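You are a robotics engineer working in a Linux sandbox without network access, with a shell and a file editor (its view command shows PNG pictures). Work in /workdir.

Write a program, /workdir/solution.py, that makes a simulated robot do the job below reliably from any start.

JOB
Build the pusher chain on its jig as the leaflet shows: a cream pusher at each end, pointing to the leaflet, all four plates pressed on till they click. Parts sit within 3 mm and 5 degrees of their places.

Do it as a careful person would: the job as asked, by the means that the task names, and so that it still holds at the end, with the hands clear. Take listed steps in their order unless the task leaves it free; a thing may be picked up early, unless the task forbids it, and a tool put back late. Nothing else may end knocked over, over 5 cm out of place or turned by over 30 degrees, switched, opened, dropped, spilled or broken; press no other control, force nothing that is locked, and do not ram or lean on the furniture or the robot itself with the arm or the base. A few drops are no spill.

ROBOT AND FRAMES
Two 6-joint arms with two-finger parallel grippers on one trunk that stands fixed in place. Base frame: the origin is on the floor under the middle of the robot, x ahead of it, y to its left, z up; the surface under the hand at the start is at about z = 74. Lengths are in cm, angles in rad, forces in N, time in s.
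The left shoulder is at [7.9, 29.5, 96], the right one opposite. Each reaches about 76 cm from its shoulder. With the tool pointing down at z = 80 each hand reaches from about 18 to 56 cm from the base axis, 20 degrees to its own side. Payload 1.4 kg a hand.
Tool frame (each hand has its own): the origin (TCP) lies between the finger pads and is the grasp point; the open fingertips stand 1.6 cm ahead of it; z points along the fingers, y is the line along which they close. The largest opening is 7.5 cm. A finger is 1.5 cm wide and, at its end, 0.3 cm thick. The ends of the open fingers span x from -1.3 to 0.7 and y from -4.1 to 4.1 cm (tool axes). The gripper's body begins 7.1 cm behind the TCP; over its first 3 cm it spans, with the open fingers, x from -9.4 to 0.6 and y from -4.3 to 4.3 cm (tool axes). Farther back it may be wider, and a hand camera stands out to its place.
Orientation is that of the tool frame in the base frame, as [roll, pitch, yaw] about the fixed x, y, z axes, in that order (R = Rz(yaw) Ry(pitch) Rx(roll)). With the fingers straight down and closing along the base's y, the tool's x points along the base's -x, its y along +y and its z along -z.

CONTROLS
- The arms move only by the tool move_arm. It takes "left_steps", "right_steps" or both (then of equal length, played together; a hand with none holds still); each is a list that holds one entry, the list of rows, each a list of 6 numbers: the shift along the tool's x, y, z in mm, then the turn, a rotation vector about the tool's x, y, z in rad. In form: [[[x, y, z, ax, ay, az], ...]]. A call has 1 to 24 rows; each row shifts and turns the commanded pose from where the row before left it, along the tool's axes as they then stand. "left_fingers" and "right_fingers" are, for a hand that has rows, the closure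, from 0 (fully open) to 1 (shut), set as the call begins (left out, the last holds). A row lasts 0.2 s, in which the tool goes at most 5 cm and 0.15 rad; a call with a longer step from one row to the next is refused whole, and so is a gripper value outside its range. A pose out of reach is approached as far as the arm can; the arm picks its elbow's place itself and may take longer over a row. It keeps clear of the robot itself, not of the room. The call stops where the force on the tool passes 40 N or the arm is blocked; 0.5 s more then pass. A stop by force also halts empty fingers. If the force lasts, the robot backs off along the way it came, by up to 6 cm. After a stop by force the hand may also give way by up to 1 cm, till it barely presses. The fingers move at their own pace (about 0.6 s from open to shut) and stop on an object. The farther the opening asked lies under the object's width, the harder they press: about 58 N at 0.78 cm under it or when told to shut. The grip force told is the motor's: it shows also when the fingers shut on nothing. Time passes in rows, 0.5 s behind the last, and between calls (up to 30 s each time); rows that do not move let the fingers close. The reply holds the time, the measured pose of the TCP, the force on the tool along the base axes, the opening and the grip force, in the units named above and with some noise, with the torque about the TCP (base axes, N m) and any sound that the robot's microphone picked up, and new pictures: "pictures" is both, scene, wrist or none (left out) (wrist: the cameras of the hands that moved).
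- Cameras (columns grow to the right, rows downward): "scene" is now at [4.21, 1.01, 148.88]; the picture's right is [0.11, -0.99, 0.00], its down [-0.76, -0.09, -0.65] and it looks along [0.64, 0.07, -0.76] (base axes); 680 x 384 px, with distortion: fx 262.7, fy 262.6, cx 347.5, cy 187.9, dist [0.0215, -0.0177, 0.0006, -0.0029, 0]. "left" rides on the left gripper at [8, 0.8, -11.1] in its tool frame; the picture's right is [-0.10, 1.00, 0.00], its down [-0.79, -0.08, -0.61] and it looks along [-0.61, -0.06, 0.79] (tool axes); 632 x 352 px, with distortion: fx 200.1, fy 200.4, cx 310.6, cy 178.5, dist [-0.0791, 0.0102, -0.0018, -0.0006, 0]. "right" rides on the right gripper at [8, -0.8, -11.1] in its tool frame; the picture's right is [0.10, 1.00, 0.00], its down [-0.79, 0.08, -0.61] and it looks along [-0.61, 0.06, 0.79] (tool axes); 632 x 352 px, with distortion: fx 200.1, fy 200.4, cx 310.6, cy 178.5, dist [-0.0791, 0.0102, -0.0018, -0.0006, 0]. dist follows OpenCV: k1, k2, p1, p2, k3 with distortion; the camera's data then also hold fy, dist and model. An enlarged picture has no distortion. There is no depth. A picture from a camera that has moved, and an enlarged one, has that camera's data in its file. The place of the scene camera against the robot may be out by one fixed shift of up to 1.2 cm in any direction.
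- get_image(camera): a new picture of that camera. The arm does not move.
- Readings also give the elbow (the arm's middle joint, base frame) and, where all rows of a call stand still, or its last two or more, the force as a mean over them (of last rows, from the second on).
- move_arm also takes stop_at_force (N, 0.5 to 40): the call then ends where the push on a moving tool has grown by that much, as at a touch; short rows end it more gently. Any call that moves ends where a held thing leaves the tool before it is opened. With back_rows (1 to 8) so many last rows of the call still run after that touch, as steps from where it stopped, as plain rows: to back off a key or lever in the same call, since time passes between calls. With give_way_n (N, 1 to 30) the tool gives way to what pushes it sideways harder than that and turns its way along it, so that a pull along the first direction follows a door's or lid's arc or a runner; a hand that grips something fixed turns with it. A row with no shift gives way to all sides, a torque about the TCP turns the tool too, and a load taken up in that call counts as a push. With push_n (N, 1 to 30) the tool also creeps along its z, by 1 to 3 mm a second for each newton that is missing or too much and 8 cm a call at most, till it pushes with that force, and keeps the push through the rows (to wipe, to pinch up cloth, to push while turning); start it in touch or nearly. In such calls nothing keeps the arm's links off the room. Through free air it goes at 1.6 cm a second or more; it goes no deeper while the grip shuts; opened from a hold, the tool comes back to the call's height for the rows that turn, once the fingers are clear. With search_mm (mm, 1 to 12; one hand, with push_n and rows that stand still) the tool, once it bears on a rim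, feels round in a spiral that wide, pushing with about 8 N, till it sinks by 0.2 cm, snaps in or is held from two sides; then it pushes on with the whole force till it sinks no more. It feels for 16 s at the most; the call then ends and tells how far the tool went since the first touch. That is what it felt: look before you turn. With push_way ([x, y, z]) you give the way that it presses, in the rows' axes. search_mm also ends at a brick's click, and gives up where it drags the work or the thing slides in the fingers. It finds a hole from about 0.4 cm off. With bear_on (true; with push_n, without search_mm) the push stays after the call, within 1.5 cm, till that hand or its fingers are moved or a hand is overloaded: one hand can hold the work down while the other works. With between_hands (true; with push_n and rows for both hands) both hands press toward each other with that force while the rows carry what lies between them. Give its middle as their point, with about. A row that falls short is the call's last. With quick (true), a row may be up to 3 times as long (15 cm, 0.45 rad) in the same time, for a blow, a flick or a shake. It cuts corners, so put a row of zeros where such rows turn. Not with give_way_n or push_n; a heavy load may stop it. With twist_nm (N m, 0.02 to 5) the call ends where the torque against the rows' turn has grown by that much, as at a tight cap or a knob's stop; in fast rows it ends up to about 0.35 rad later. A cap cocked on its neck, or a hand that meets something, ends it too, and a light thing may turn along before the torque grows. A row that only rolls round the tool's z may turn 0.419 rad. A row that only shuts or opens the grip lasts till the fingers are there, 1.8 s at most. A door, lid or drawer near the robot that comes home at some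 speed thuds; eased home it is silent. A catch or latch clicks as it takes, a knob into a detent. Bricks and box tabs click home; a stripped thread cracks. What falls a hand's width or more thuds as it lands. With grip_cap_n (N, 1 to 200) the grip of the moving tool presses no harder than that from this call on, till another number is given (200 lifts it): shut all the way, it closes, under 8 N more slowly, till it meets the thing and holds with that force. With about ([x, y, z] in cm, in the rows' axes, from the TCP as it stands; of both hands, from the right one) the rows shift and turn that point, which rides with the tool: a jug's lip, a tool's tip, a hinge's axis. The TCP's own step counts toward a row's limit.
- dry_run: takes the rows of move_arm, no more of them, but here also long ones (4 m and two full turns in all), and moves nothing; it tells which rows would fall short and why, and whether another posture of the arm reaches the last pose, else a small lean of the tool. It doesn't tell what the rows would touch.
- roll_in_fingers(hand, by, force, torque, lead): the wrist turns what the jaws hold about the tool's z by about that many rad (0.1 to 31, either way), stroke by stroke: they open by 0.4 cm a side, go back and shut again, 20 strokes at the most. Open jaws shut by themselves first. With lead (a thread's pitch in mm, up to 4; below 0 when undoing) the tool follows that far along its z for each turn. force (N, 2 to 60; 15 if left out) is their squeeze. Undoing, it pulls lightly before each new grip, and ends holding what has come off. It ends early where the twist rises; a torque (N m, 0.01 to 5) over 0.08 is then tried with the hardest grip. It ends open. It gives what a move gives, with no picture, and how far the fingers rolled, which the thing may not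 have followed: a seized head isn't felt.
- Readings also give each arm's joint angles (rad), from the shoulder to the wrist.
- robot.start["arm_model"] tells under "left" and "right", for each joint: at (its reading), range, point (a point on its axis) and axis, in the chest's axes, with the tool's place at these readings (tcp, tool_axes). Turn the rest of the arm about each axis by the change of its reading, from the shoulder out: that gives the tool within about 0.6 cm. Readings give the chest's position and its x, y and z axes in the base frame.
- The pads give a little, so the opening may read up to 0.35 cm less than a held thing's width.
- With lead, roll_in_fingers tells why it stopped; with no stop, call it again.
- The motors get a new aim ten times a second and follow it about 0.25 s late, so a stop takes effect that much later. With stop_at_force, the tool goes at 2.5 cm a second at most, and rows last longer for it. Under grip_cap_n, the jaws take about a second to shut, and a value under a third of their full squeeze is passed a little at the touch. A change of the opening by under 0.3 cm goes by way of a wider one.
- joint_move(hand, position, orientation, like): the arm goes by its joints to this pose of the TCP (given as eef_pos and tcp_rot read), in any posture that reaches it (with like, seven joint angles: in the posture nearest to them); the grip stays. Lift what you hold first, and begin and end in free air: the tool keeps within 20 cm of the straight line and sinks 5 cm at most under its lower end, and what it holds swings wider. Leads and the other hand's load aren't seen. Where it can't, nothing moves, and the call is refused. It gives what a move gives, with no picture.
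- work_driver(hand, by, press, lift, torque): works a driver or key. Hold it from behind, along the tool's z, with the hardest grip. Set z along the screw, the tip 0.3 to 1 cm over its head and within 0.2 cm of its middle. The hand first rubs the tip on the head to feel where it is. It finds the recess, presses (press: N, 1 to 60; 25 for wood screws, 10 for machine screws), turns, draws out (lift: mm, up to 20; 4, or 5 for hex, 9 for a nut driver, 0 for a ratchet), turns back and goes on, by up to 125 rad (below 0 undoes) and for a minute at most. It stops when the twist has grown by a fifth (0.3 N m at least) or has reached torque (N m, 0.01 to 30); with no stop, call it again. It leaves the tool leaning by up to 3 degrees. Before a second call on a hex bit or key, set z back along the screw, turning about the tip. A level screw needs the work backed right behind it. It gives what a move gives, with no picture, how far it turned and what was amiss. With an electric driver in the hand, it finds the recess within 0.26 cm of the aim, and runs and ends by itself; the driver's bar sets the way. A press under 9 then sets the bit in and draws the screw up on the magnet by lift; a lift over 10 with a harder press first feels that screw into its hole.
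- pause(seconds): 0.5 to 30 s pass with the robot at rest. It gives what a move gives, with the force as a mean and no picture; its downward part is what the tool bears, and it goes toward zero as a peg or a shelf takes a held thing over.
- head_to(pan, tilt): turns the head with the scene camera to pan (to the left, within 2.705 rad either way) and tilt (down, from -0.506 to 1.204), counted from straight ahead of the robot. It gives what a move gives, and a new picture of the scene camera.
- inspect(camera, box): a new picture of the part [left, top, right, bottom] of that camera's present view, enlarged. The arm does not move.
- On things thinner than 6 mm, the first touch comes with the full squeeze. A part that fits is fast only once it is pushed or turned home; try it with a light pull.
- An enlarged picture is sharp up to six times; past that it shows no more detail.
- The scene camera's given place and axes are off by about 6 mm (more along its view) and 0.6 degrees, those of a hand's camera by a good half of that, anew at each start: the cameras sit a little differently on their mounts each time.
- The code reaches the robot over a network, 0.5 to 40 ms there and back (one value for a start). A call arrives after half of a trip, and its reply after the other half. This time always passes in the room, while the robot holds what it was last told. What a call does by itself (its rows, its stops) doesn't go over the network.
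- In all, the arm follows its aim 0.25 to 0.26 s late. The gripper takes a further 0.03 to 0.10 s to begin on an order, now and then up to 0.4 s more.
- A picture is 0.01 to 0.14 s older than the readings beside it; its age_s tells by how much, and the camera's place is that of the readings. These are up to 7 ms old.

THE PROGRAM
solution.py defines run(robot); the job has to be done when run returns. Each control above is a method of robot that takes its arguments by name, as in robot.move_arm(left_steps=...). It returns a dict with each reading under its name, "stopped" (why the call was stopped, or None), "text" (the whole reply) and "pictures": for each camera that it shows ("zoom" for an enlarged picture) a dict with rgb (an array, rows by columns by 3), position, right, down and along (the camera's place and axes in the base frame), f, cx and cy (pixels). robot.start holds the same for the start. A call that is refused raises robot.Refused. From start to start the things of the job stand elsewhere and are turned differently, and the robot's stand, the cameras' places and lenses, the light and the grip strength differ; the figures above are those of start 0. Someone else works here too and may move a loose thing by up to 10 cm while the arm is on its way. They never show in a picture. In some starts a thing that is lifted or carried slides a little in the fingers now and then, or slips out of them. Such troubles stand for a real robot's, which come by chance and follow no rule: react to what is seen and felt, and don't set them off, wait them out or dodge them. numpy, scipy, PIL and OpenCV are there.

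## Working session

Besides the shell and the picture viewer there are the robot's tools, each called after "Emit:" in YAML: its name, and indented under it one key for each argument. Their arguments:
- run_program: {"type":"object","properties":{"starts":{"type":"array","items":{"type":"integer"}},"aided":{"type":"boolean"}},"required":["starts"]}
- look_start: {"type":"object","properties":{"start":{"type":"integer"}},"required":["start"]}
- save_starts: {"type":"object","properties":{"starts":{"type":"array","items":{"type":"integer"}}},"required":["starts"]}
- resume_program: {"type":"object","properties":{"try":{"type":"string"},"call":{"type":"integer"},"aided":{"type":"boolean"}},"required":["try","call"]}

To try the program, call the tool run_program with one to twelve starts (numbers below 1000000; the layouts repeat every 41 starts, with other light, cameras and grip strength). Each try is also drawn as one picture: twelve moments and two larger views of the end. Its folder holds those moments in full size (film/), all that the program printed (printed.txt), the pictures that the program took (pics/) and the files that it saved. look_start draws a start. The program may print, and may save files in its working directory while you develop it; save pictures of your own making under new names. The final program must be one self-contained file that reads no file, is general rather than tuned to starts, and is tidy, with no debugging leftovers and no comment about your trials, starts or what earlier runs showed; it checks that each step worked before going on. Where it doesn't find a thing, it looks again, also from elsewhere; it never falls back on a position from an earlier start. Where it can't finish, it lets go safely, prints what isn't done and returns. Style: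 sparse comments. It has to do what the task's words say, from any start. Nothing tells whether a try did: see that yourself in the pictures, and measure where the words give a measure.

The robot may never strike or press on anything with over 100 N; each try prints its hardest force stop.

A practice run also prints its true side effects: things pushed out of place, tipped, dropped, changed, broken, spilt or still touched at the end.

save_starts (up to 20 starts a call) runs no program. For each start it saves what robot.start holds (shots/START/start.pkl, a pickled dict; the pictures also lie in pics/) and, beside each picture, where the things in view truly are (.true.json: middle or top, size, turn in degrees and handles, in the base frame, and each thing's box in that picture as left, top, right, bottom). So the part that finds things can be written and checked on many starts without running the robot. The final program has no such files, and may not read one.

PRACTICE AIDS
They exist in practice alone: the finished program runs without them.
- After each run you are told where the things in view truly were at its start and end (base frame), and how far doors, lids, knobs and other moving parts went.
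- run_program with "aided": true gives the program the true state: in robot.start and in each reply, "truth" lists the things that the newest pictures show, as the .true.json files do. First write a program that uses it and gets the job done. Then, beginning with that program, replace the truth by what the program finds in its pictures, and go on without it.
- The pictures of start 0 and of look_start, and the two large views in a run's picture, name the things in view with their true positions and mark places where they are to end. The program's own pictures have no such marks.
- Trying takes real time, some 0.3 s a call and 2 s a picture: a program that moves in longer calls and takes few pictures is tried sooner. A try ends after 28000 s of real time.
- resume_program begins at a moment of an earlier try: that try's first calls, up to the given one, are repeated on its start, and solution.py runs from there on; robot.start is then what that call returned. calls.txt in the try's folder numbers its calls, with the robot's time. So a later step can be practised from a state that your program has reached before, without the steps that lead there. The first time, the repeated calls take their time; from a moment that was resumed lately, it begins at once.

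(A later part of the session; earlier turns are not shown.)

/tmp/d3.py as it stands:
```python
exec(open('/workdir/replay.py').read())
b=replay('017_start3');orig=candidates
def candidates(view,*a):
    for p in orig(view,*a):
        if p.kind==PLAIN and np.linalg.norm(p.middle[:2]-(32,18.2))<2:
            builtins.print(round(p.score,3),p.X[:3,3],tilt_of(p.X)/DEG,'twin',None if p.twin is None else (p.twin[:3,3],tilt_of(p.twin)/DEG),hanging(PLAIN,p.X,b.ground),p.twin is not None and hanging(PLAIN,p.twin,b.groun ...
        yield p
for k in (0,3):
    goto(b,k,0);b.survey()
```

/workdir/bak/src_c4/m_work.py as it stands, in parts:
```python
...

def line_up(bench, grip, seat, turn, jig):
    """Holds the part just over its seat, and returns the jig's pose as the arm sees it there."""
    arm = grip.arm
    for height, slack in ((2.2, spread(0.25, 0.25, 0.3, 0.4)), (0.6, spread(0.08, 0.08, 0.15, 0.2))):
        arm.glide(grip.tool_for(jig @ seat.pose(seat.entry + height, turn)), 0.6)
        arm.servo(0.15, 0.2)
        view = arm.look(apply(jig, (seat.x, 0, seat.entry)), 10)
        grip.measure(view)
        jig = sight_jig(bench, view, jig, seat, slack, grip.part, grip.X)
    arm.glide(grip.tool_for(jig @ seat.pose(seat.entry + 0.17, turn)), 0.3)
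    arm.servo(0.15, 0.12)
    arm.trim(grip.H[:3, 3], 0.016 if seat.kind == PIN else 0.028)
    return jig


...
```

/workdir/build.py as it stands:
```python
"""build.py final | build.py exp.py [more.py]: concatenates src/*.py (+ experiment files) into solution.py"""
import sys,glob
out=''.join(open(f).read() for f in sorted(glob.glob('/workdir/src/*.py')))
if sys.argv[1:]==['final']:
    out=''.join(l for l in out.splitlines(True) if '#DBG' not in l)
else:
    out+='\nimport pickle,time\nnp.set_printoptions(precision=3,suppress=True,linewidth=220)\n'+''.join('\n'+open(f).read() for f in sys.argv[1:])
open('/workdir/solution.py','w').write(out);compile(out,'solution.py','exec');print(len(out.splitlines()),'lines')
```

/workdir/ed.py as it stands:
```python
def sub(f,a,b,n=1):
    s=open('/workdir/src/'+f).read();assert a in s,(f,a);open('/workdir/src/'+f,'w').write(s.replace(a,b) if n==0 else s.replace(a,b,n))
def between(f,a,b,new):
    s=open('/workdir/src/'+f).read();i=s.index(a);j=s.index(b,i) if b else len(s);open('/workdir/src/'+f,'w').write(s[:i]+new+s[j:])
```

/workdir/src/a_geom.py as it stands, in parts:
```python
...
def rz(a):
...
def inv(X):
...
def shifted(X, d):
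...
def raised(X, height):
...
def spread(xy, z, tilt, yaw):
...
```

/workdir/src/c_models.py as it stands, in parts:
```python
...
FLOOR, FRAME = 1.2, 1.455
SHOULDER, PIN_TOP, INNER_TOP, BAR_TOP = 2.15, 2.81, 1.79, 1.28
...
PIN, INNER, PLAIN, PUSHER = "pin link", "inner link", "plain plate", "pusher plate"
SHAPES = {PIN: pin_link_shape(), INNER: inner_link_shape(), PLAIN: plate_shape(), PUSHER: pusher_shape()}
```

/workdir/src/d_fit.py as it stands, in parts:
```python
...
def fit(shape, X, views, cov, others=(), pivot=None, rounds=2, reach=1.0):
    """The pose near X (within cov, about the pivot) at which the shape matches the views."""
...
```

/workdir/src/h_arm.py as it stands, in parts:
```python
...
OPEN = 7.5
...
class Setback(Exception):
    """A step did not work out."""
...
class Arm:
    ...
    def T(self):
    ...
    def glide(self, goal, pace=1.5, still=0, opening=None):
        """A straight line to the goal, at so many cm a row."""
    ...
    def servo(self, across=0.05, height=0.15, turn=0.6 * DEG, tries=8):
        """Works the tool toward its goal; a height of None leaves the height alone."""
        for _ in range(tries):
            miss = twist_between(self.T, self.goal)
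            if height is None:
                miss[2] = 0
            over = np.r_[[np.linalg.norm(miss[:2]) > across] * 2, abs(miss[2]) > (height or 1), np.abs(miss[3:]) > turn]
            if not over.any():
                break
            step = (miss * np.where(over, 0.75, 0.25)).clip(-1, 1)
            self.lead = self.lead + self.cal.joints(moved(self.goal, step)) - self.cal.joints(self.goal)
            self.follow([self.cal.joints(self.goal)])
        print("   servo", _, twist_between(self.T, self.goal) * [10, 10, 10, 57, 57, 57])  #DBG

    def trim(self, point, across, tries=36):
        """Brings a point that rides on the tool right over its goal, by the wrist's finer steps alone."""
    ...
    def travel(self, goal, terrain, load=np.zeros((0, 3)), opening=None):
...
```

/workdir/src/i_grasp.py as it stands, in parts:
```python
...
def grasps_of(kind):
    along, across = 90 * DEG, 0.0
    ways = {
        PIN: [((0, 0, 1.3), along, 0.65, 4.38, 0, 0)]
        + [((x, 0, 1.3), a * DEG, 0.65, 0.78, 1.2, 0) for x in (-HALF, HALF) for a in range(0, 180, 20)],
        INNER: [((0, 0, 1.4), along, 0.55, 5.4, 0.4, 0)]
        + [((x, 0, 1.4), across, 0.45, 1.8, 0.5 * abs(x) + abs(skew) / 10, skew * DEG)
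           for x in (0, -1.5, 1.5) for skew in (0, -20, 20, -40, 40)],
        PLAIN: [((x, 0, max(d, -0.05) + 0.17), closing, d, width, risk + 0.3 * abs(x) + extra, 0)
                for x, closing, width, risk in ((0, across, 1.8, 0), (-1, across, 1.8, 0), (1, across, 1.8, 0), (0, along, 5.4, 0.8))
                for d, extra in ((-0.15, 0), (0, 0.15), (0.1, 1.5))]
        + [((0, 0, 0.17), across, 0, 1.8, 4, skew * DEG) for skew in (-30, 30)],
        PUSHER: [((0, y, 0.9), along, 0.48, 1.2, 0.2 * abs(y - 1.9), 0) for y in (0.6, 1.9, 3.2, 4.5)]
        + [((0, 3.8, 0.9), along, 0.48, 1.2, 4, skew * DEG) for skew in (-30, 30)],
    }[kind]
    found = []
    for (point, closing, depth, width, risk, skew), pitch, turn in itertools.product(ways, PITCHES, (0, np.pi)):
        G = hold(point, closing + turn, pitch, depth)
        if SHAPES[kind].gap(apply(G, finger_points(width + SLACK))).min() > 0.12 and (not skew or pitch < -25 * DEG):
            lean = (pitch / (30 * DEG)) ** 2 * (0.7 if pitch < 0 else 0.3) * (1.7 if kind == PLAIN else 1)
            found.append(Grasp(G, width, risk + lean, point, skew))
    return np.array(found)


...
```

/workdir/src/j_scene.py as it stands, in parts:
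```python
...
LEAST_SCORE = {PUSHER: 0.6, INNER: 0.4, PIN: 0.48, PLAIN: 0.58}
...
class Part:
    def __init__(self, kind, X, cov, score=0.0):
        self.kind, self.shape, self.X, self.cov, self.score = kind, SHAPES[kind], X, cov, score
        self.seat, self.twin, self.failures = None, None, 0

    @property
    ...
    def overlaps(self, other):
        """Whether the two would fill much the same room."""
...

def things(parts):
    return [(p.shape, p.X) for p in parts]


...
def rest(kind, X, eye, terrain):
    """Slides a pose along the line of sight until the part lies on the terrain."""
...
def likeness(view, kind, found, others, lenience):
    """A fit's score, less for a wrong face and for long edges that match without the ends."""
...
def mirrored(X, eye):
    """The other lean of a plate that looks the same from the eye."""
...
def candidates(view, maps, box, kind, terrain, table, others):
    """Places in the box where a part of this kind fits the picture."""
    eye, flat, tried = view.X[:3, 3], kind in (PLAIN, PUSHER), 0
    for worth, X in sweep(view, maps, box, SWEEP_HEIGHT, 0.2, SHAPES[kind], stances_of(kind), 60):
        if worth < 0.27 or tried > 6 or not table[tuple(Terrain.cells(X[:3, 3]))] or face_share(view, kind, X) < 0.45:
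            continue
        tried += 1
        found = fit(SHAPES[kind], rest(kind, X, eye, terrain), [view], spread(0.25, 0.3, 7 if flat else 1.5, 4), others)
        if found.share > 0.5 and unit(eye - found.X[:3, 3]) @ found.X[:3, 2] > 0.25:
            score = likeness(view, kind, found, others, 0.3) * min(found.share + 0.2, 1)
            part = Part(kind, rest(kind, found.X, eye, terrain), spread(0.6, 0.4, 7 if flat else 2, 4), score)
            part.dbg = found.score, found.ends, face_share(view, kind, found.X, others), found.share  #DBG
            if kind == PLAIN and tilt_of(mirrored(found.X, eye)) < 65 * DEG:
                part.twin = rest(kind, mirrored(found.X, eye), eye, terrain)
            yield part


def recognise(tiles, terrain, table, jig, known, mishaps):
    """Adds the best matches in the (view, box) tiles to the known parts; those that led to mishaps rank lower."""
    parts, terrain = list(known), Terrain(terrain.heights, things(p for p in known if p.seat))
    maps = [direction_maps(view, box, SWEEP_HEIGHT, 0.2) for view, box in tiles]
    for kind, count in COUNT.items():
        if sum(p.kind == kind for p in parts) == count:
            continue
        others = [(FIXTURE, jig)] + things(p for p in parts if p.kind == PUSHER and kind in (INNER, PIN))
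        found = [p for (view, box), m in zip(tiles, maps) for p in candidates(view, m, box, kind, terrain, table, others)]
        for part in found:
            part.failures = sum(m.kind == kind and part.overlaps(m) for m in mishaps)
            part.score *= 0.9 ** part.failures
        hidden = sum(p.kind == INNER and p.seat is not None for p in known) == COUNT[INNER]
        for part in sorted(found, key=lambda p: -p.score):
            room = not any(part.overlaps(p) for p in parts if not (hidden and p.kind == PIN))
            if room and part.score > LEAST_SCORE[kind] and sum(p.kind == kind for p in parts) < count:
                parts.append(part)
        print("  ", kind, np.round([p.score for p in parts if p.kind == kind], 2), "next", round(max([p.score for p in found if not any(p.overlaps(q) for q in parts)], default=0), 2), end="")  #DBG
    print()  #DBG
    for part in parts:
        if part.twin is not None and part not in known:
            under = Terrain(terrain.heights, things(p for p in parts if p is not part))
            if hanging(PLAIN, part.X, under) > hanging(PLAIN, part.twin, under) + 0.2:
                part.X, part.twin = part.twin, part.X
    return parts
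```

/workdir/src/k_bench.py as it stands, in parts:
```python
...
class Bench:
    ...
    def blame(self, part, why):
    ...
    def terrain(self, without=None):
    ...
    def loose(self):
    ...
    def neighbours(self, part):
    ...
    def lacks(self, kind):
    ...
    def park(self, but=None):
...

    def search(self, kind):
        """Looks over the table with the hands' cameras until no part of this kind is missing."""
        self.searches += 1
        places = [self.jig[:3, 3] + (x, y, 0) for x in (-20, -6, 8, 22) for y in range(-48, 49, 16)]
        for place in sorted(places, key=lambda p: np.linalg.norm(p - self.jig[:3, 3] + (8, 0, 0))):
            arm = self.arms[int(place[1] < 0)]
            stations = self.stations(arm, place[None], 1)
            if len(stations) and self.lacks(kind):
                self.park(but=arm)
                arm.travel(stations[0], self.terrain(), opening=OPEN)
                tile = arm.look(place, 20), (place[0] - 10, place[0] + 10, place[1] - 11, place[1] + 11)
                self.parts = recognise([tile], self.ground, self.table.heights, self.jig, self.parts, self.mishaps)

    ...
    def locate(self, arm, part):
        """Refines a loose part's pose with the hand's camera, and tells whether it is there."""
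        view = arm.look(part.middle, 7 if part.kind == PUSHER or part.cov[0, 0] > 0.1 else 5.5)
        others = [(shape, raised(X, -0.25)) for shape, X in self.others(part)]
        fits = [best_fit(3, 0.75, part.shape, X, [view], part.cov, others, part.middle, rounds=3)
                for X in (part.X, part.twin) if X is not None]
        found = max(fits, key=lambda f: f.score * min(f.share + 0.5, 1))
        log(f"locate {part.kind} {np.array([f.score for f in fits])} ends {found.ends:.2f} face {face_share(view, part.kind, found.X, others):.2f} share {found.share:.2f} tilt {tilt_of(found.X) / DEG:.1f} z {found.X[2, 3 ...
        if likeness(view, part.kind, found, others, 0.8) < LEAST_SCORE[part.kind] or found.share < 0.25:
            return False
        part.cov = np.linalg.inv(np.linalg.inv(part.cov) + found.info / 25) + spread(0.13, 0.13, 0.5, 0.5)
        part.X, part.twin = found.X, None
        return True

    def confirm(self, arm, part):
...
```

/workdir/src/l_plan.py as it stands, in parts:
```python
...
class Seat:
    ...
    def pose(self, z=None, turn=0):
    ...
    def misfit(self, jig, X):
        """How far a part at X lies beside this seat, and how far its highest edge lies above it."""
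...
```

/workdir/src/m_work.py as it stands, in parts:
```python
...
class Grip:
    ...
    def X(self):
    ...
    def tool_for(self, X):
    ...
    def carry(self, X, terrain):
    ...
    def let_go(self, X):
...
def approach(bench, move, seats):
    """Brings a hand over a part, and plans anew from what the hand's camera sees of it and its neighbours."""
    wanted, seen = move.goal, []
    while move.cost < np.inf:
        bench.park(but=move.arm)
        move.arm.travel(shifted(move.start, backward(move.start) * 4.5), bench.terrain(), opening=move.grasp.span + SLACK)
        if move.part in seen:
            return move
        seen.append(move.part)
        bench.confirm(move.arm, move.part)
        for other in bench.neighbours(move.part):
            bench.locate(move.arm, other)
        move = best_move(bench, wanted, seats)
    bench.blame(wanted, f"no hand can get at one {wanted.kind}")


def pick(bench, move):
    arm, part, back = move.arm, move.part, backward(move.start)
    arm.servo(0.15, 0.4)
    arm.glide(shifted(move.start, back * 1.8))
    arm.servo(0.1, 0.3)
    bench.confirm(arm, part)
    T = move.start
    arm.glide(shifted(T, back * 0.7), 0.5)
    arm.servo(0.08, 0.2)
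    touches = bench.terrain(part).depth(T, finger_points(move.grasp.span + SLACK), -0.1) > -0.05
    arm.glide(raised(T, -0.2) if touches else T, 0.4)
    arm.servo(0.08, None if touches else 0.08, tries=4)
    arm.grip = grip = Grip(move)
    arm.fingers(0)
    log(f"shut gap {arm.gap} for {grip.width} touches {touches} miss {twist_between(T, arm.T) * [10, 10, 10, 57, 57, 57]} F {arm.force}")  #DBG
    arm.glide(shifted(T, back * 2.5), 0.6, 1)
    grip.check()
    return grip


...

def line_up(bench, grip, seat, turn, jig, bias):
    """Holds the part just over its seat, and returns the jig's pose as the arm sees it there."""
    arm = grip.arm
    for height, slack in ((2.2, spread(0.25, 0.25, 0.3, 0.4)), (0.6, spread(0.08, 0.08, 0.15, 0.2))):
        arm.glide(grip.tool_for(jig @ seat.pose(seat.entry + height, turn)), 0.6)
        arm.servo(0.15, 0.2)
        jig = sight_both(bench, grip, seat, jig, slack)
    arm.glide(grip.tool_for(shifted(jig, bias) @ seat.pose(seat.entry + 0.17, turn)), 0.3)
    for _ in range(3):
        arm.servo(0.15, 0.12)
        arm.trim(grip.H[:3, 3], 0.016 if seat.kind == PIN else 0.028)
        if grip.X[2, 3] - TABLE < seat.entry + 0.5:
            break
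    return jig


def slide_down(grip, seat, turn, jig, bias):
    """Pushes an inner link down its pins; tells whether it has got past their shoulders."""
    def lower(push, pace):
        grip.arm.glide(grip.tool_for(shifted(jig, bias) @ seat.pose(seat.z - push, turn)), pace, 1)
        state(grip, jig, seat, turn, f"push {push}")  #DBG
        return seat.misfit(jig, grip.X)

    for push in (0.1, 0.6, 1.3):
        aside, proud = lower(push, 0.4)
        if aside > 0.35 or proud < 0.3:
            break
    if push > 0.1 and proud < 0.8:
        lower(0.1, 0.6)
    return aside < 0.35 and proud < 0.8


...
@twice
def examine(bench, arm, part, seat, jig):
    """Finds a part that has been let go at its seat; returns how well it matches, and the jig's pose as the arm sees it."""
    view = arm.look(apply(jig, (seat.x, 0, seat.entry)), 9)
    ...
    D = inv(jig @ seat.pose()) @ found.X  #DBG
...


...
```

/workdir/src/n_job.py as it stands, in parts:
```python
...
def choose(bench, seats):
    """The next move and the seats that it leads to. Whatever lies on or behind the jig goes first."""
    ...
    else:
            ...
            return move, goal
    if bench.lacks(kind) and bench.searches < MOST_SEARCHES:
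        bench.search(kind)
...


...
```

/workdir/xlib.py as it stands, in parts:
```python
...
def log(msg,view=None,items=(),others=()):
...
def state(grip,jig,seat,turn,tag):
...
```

```bash
cd /workdir; python - <<'E'
from ed import *
# inner link descent
between('m_work.py','def slide_down','@twice\ndef examine','''def slide_down(grip, seat, turn, jig):
    """Works an inner link past the shoulders of its pins, bearing on them lightly, and tells whether it is down."""
    def lower(z, nudge=(0, 0, 0)):
        grip.arm.glide(grip.tool_for(shifted(jig, nudge) @ seat.pose(z, turn)), 0.35)
        state(grip, jig, seat, turn, f"down {z - seat.z:.2f}")  #DBG
        return seat.misfit(jig, grip.X)

    for k, depth in enumerate(np.r_[np.arange(-0.3, 0.4, 0.2), np.arange(0.5, 1.45, 0.1)]):
        aside, proud = lower(FLOOR + SHOULDER - depth, rz(2.4 * k) @ (0.07 * (depth > 0.55), 0, 0))
        if aside > 0.35 or proud < 1.4:
            break
        grip.arm.trim(grip.H[:3, 3], 0.025, 5)
    if aside > 0.35 or proud > 1.65:
        return False
    if lower(seat.z - 0.1)[1] > 0.3:
        lower(seat.z - 0.6)
    return lower(seat.z - 0.1)[1] < 0.8


def insert(bench, grip, seat, X):
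    """Lets the part go into its seat; returns the jig's pose as the arm sees it."""
    arm, jig, turn = grip.arm, bench.jig, 0 if (inv(bench.jig) @ X)[0, 0] > 0 else np.pi
    grip.carry(jig @ seat.pose(seat.entry + 2.2, turn), bench.terrain(grip.part))
    for _ in range(4):
        jig = line_up(bench, grip, seat, turn, jig)
        state(grip, jig, seat, turn, "over")  #DBG
        if slide_down(grip, seat, turn, jig) if seat.kind == INNER else seat.misfit(jig, grip.X)[0] < 0.1 or arm.snaps:
            grip.let_go(jig @ seat.pose(seat.release, turn))
            return jig
    raise Setback(f"the {seat.kind} does not go into its place")


''')
sub('m_work.py','def line_up(bench, grip, seat, turn, jig, bias):','def line_up(bench, grip, seat, turn, jig):')
sub('m_work.py','grip.tool_for(shifted(jig, bias) @ seat.pose(seat.entry + 0.17, turn))','grip.tool_for(jig @ seat.pose(seat.entry + 0.17, turn))')
# pick
sub('m_work.py','''    arm.glide(raised(T, -0.2) if touches else T, 0.4)
    arm.servo(0.08, None if touches else 0.08, tries=4)
''','''    arm.glide(raised(T, -0.1 if touches else 0), 0.4)
    arm.servo(0.08, 0.08, tries=5)
    miss = arm.T[:3, 3] - T[:3, 3]
    if part.failures < 2 and (miss[2] > (0.28 if part.kind == PLAIN else 0.45) or np.linalg.norm(miss[:2]) > 0.35):
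        log(f"blocked {miss * 10}")  #DBG
        bench.blame(part, f"the fingers do not get round the {part.kind}")
''')
sub('h_arm.py','''        """Works the tool toward its goal; a height of None leaves the height alone."""
''','''        """Works the tool toward its goal."""
''')
sub('h_arm.py','''            if height is None:
                miss[2] = 0
''','')
sub('h_arm.py','abs(miss[2]) > (height or 1)','abs(miss[2]) > height')
sub('i_grasp.py','(1.7 if kind == PLAIN else 1)','(1.7 if kind in (PLAIN, INNER) else 1)')
# ghosts of seated parts, twins
sub('j_scene.py','''        self.seat, self.twin, self.failures = None, None, 0
''','''        self.seat, self.twin, self.failures, self.checked = None, None, 0, False
''')
sub('j_scene.py','''

def things(parts):''','''

def echoes(kind, X, eye, known):
    """Whether a part at X would be one of the known ones over again, at another distance from the eye."""
    ray = (eye - X[:3, 3]) / (eye[2] - X[2, 3])
    return any(p.kind == kind and Part(kind, shifted(X, ray * (p.X[2, 3] - X[2, 3])), None).overlaps(p) for p in known)


def things(parts):''')
sub('j_scene.py','''        found = [p for (view, box), m in zip(tiles, maps) for p in candidates(view, m, box, kind, terrain, table, others)]
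''','''        found = [p for (view, box), m in zip(tiles, maps) for p in candidates(view, m, box, kind, terrain, table, others)
                 if not echoes(kind, p.X, view.X[:3, 3], known)]
''')
sub('j_scene.py','''                part.twin = rest(kind, mirrored(found.X, eye), eye, terrain)
''','''                twin = fit(SHAPES[kind], rest(kind, mirrored(found.X, eye), eye, terrain), [view], slack, others)
                part.twin = rest(kind, twin.X, eye, terrain)
''')
sub('j_scene.py','''    eye, flat, tried = view.X[:3, 3], kind in (PLAIN, PUSHER), 0
''','''    eye, flat, tried = view.X[:3, 3], kind in (PLAIN, PUSHER), 0
    slack = spread(0.25, 0.3, 7 if flat else 1.5, 4)
''')
sub('j_scene.py','[view], spread(0.25, 0.3, 7 if flat else 1.5, 4), others)','[view], slack, others)')
sub('k_bench.py','''        if likeness(view, part.kind, found, others, 0.8) < LEAST_SCORE[part.kind] or found.share < 0.25:
            return False
''','''        if likeness(view, part.kind, found, others, 0.8) < LEAST_SCORE[part.kind] or found.share < 0.25:
            return part.checked and found.share < 0.45
        if echoes(part.kind, found.X, view.X[:3, 3], [p for p in self.parts if p.seat]):
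            return False
''')
sub('k_bench.py','''        part.X, part.twin = found.X, None
''','''        part.X, part.twin, part.checked = found.X, None, True
''')
sub('k_bench.py','''            arm = self.arms[int(place[1] < 0)]
            stations = self.stations(arm, place[None], 1)
            if len(stations) and self.lacks(kind):
                self.park(but=arm)
                arm.travel(stations[0], self.terrain(), opening=OPEN)
                tile''','''            arm = self.lacks(kind) and self.hover(place)
            if arm:
                tile''')
sub('k_bench.py','''    def search(self, kind):''','''    def hover(self, place):
        """Brings a hand's camera to where it sees the place, and returns that arm, if one can get there."""
        arm = self.arms[int(place[1] < 0)]
        for station in self.stations(arm, place[None], 1):
            self.park(but=arm)
            arm.travel(station, self.terrain(), opening=OPEN)
            return arm

    def search(self, kind):''')
sub('n_job.py','''    if bench.lacks(kind) and bench.searches''','''    for part in bench.loose():
        arm = part.kind == kind and not part.checked and bench.hover(part.middle)
        if arm:
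            bench.confirm(arm, part)
            bench.check_neighbours(arm, part)
            return choose(bench, seats)
    if bench.lacks(kind) and bench.searches''')
sub('m_work.py','''        bench.confirm(move.arm, move.part)
        for other in bench.neighbours(move.part):
            bench.locate(move.arm, other)
''','''        bench.confirm(move.arm, move.part)
        bench.check_neighbours(move.arm, move.part)
''')
s=open('src/k_bench.py').read()
open('src/k_bench.py','w').write(s+'''
    def check_neighbours(self, arm, part):
        for other in self.neighbours(part):
            self.locate(arm, other)
''')
E
cat t10.py; cat t13.py; python build.py xlib.py; python /tmp/d3.py
```

```text
exec(open('dev.py').read())
ims=[];out={}
for s in (STARTS[int(sys.argv[1])::2]):
    t0=time.time();D=data(s);V=View(D['scene']);f=rough_jig(V)
    tiles=[View(t) for t in D['tiles']]
    g=best_fit(3,.7,FIXTURE,f.X,tiles[:4],spread(.4,.6,.6,.6))
    dz=TABLE-g.X[2,3];jig=pose([*g.X[:2,3],TABLE],rz(yaw_of(g.X)))
    for v in tiles+[V]: v.X=raised(v.X,dz)
    table,heights=table_maps(V,jig)
    t1=time.time()
    T=Terrain(heights,[(FIXTURE,jig)]);c=jig[:3,3]+[0,-1.8,0]
    boxes=[(c[0]-8,c[0]+13,c[1]-4,c[1]+28),(c[0]-8,c[0]+13,c[1]-28,c[1]+4),(c[0]-25,c[0]-5,c[1]-4,c[1]+28),(c[0]-25,c[0]-5,c[1]-28,c[1]+4),(18,46,10,56),(42,72,5,56),(18,46,-52,-8),(42,72,-52,-3)]
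    parts=recognise([(v,np.add(b,(-3,3,-3,3))) for v,b in zip(tiles,boxes)],T,table,jig,[]);found=[]
    print('start',s,'jig',round(f.score,2),round(g.score,2),jig[:2,3],'t',round(t1-t0,1),round(time.time()-t1,1),len(found),len(parts))
    used=[]
    for t in D['truth']:
        if t['name'] not in COUNT: continue
        c=[p for p in parts if p.kind==t['name']]
        off={'pin link':[0,0,1.4],'inner link':[0,0,.9],'plain plate':[0,0,.15],'pusher plate':[0,2.8,.65]}[t['name']]
        p=min(c,key=lambda p:np.linalg.norm(apply(p.X,off)-t['centre']));e=apply(p.X,off)-t['centre']
        if np.linalg.norm(e[:2])>2.2 or abs(e[2])>.5 or abs(tilt_of(p.X)/DEG-t['tilt'])>7 or p.score<.6: print('   ',t['name'],t['centre'],t['tilt'],'err',e,'tilt',round(tilt_of(p.X)/DEG),'score',round(p.score,2))
    H=Terrain(heights,[(FIXTURE,jig)]+things(parts)).heights
    im=np.dstack([table*80,np.clip((H-74)*60,0,255),np.clip((H-74)*9,0,255)]).astype(np.uint8)[::-3,::-3].copy();ims.append(text(im,str(s)))
    out[s]=dict(jig=jig,parts=[(p.kind,p.X) for p in parts],table=table[::5,::5],heights=heights[::5,::5])
mont(ims,f'tmp/{"ab"[int(sys.argv[1])]}.png',3);pickle.dump(out,open(f'surv{sys.argv[1]}.pkl','wb'))
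exec(open('dev.py').read())
S={**pickle.load(open('surv0.pkl','rb')),**pickle.load(open('surv1.pkl','rb'))}
class A:
    def __init__(s,side):s.side=side;s.cal=Calibration(side)
def fake(s):
    b=Bench.__new__(Bench);d=S[s];b.jig=d['jig'];b.arms=[A(k) for k in SIDES];b.parts=[Part(k,X,None) for k,X in d['parts']]
    b.table=Terrain(np.kron(d['table'],np.ones((5,5))));b.ground=Terrain(np.kron(d['heights'],np.ones((5,5))),[(FIXTURE,b.jig)]);return b
def desc(m):
    T=m.X@m.grasp.G;return f"{m.arm.side[0]}{m.grasp.span}/{np.arccos(-T[2,2])/DEG:.0f}{'' if m.seat else '>'}{'' if m.goal is m.part else '*'}({m.cost:.1f})"
Bench.search=lambda *a:None
if __name__=='__main__':
  for s in STARTS[int(sys.argv[1])::2]:
    t0=time.time();b=fake(s);out=[]
    for st in STAGES:
        out.append('|')
        for k in range(16):
            if not open_seats(b,st):break
            try:m,_=choose(b,open_seats(b,st))
            except Setback as e:out.append('FAIL');break
            out.append(desc(m));m.part.X=m.X;m.part.seat=m.seat
    print(s,b.jig[:2,3].round(),round(time.time()-t0),' '.join(out))
1903 lines
0.943 [32.065 18.213 74.767] 49.23633494677193 twin (array([31.875, 18.22 , 74.571]), np.float64(12.888566841461708)) 0.7280117583501351 0.5875832113788562
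0.943 [32.064 18.211 74.772] 49.28047298195127 twin (array([31.871, 18.217, 74.582]), np.float64(12.913882950080643)) 0.7301609226262258 0.5989112757834931
```

```bash
cd /workdir; python - <<'E'
from ed import *
sub('j_scene.py','''                twin = fit(SHAPES[kind], rest(kind, mirrored(found.X, eye), eye, terrain), [view], slack, others)
                part.twin = rest(kind, twin.X, eye, terrain)
''','''                part.twin = rest(kind, mirrored(found.X, eye), eye, terrain)
''')
sub('j_scene.py','''    slack = spread(0.25, 0.3, 7 if flat else 1.5, 4)
''','')
sub('j_scene.py','[view], slack, others)','[view], spread(0.25, 0.3, 7 if flat else 1.5, 4), others)')
E
sed -i 's/^Bench.search=lambda \*a:None/Bench.search=Bench.hover=lambda *a:None/' t13.py
(python t13.py 0 > /tmp/a0.txt 2>&1 & python t13.py 1 > /tmp/a1.txt 2>&1; wait); cat /tmp/a0.txt /tmp/a1.txt; python build.py xlib.py
```

```text
/workdir/t13.py:9: RuntimeWarning: invalid value encountered in arccos
  T=m.X@m.grasp.G;return f"{m.arm.side[0]}{m.grasp.span}/{np.arccos(-T[2,2])/DEG:.0f}{'' if m.seat else '>'}{'' if m.goal is m.part else '*'}({m.cost:.1f})"
0 [52.  2.] 11 | l4.38/8(0.3) l4.38/15(0.5) l4.38/30(1.4) l4.38/38(2.7) | r1.8/0(0.0) r1.8/8(0.4) r1.8/8>(2.0) l1.8/8(0.2) r5.4/30(3.2) | r1.8/8(1.2) l1.8/8(1.3) | l1.2/15(0.4) r1.2/23(0.8)
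2 [53.  7.] 15 | r1.8/23>(2.4) l0.78/38>(4.1) l4.38/8(0.1) l4.38/15(0.3) l4.38/23(0.8) l4.38/30(1.5) | r1.8/8(0.2) r1.8/15(2.3) r1.8/0>(1.9) l1.8/8(0.3) r1.8/8>(2.2) l1.8/15(0.4) | l1.8/23(1.9) l5.4/0>(3.2) l1.8/8(0.7) | l1.2/15(0.5) r1.2/23(1.1)
5 [42.  7.] 14 | l1.2/0>(1.7) l1.8/0>(1.7) r1.8/8>(2.4) l4.38/0(0.0) l4.38/0(0.0) r4.38/8(0.8) l4.38/8(0.9) | r1.8/0(0.0) r1.8/0(0.0) r1.8/15(1.0) r1.8/8>(2.0) l1.8/8(0.4) | l1.8/0(0.3) r1.8/8(0.6) | l1.2/0(0.0) l1.2/15(0.4)
7 [43. -4.] 13 | r1.2/0>(1.7) r1.8/8>(1.9) l4.38/0(0.0) l4.38/8(0.1) l4.38/15(0.7) l4.38/nan>(1.6) r4.38/0(0.0) | r1.8/0(0.0) r1.8/0(0.0) r1.8/0(0.0) r1.8/8(1.2) | r1.8/0(0.3) l1.8/8(0.5) | r1.2/0(0.0) l1.2/0(0.4)
11 [57. 12.] 19 | l1.2/8>(1.8) l1.2/15>(1.9) l4.38/15(0.4) l4.38/23(0.8) l4.38/23(1.0) l4.38/38(2.2) | r1.8/30(1.8) r1.8/nan>(2.5) l1.8/15(0.9) r1.8/0>(2.7) l1.8/23(1.0) r1.8/8>(3.9) l1.8/30(2.2) | l1.8/23(1.0) r5.4/0>(4.3) l1.8/30(1.7) | l1.2/23(0.8) l1.2/0>(4.0) l1.2/38(2.4)
15 [52. -3.] 12 | l1.2/8>(1.7) r5.4/8>(2.4) r4.38/8(0.1) l4.38/15(0.4) l4.38/23(0.9) l4.38/0>(2.0) r4.38/15(0.4) | r1.8/0(0.0) r1.8/8(0.1) r1.8/8(0.6) r1.8/8>(2.4) l1.8/8(0.5) | r1.8/0(0.3) l1.8/23(1.0) | r1.2/15(0.4) l1.2/0>(2.4) l1.2/23(0.8)
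17 [42.  7.] 10 | l1.8/30>(3.7) l4.38/0(0.0) l4.38/0(0.0) l4.38/0(0.0) l4.38/8(1.0) | r1.8/0(0.0) r1.8/0(0.0) r1.8/15(0.7) r1.8/0>(1.6) l1.8/0(0.0) | l1.8/0(0.3) l5.4/15(2.2) | l1.2/0(0.0) r1.2/8(0.1)
/workdir/t13.py:9: RuntimeWarning: invalid value encountered in arccos
  T=m.X@m.grasp.G;return f"{m.arm.side[0]}{m.grasp.span}/{np.arccos(-T[2,2])/DEG:.0f}{'' if m.seat else '>'}{'' if m.goal is m.part else '*'}({m.cost:.1f})"
1 [47.  6.] 13 | l4.38/0(0.0) l4.38/8(0.1) l4.38/15(0.4) l4.38/0>(1.9) r4.38/8(0.1) | r1.8/0(0.0) r1.8/15(0.6) r5.4/8>(2.2) l1.8/0(0.1) r1.8/nan>(1.8) l1.8/8(0.2) | r1.8/23(1.6) l5.4/15(2.5) | r1.2/15(0.4) l1.2/38>(4.8) l1.2/8(0.1)
4 [49. -3.] 15 | l4.38/8(0.1) l4.38/15(0.6) l4.38/30(1.5) l4.38/0>(2.0) r4.38/15(0.4) | r1.8/0(0.0) r1.8/0(0.0) r1.8/15(0.7) r1.2/8>*(3.2) l1.8/8(0.6) | r1.8/8(0.6) r1.8/23(2.8) | l1.2/15(0.4) r1.2/0>(1.8) r1.2/8(0.1)
6 [57.  1.] 20 | r1.2/38>(3.0) r1.8/45>(5.2) l4.38/23(0.8) l4.38/30(1.4) l4.38/38(2.3) l4.38/8>(3.2) r4.38/23(0.8) | r1.8/8(0.7) r5.4/23(2.6) r5.4/38(4.5) r1.8/38>(4.9) l1.8/23(0.9) | l1.8/8>(3.5) l1.8/30(1.6) r1.8/0>(3.9) r1.8/30(1.7) | r1.2/nan>(3.1) r1.2/30(1.4) r1.2/15>(5.1) l1.2/45(3.2)
10 [52.  7.] 17 | l4.38/8(0.1) l4.38/15(0.3) l4.38/23(0.8) l4.38/30(1.5) | r1.8/8(0.2) r1.8/15>(2.1) l1.8/0(0.1) r1.8/15(2.3) r1.8/0>(1.9) l1.8/8(0.3) | l1.8/30(2.5) l5.4/8>(3.7) l1.8/8(0.8) | r1.2/23(1.3) l1.2/0>(2.3) l1.2/15(0.3)
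13 [58.  1.] 13 | r1.2/45>(4.1) l4.38/23(0.8) l4.38/30(1.4) l4.38/38(2.5) l4.38/0>(3.2) r4.38/30(1.6) | r1.8/23(1.0) r1.8/30(1.7) l5.4/23(2.5) r5.4/38(4.6) | r5.4/30(4.5) l1.8/15>(6.4) l1.8/30(4.1) | l1.2/30(1.4) r1.2/30(1.5)
16 [47.  8.] 12 | l1.2/0>(1.7) l4.38/0(0.0) l4.38/0(0.0) l4.38/8(0.1) l4.38/23(0.8) | r1.8/0(0.0) r1.8/15(0.7) r1.8/23>(2.4) l1.8/0(0.0) r1.8/23>(2.4) l1.8/0(0.1) | l1.8/0(0.0) r1.8/23(2.9) | l1.2/0(0.0) r1.2/15(0.4)
18 [54. -3.] 16 | r1.2/8>(1.7) r1.8/8>(1.9) l1.2/23>(2.1) l1.8/23>(2.5) l4.38/15(0.6) l4.38/30(1.4) l4.38/0>(2.4) r4.38/23(0.9) l4.38/8>(2.6) r4.38/23(0.8) | r1.8/0(0.0) r1.8/8(0.1) r1.8/15>(2.6) r1.8/15(0.5) r2.61/45>(8.4) l1.8/8(0.5) | r1.8/15(0.6) l1.8/15>(3.5) l1.8/23(1.3) | r1.2/15(0.7) l1.2/23(0.9)
1901 lines
```

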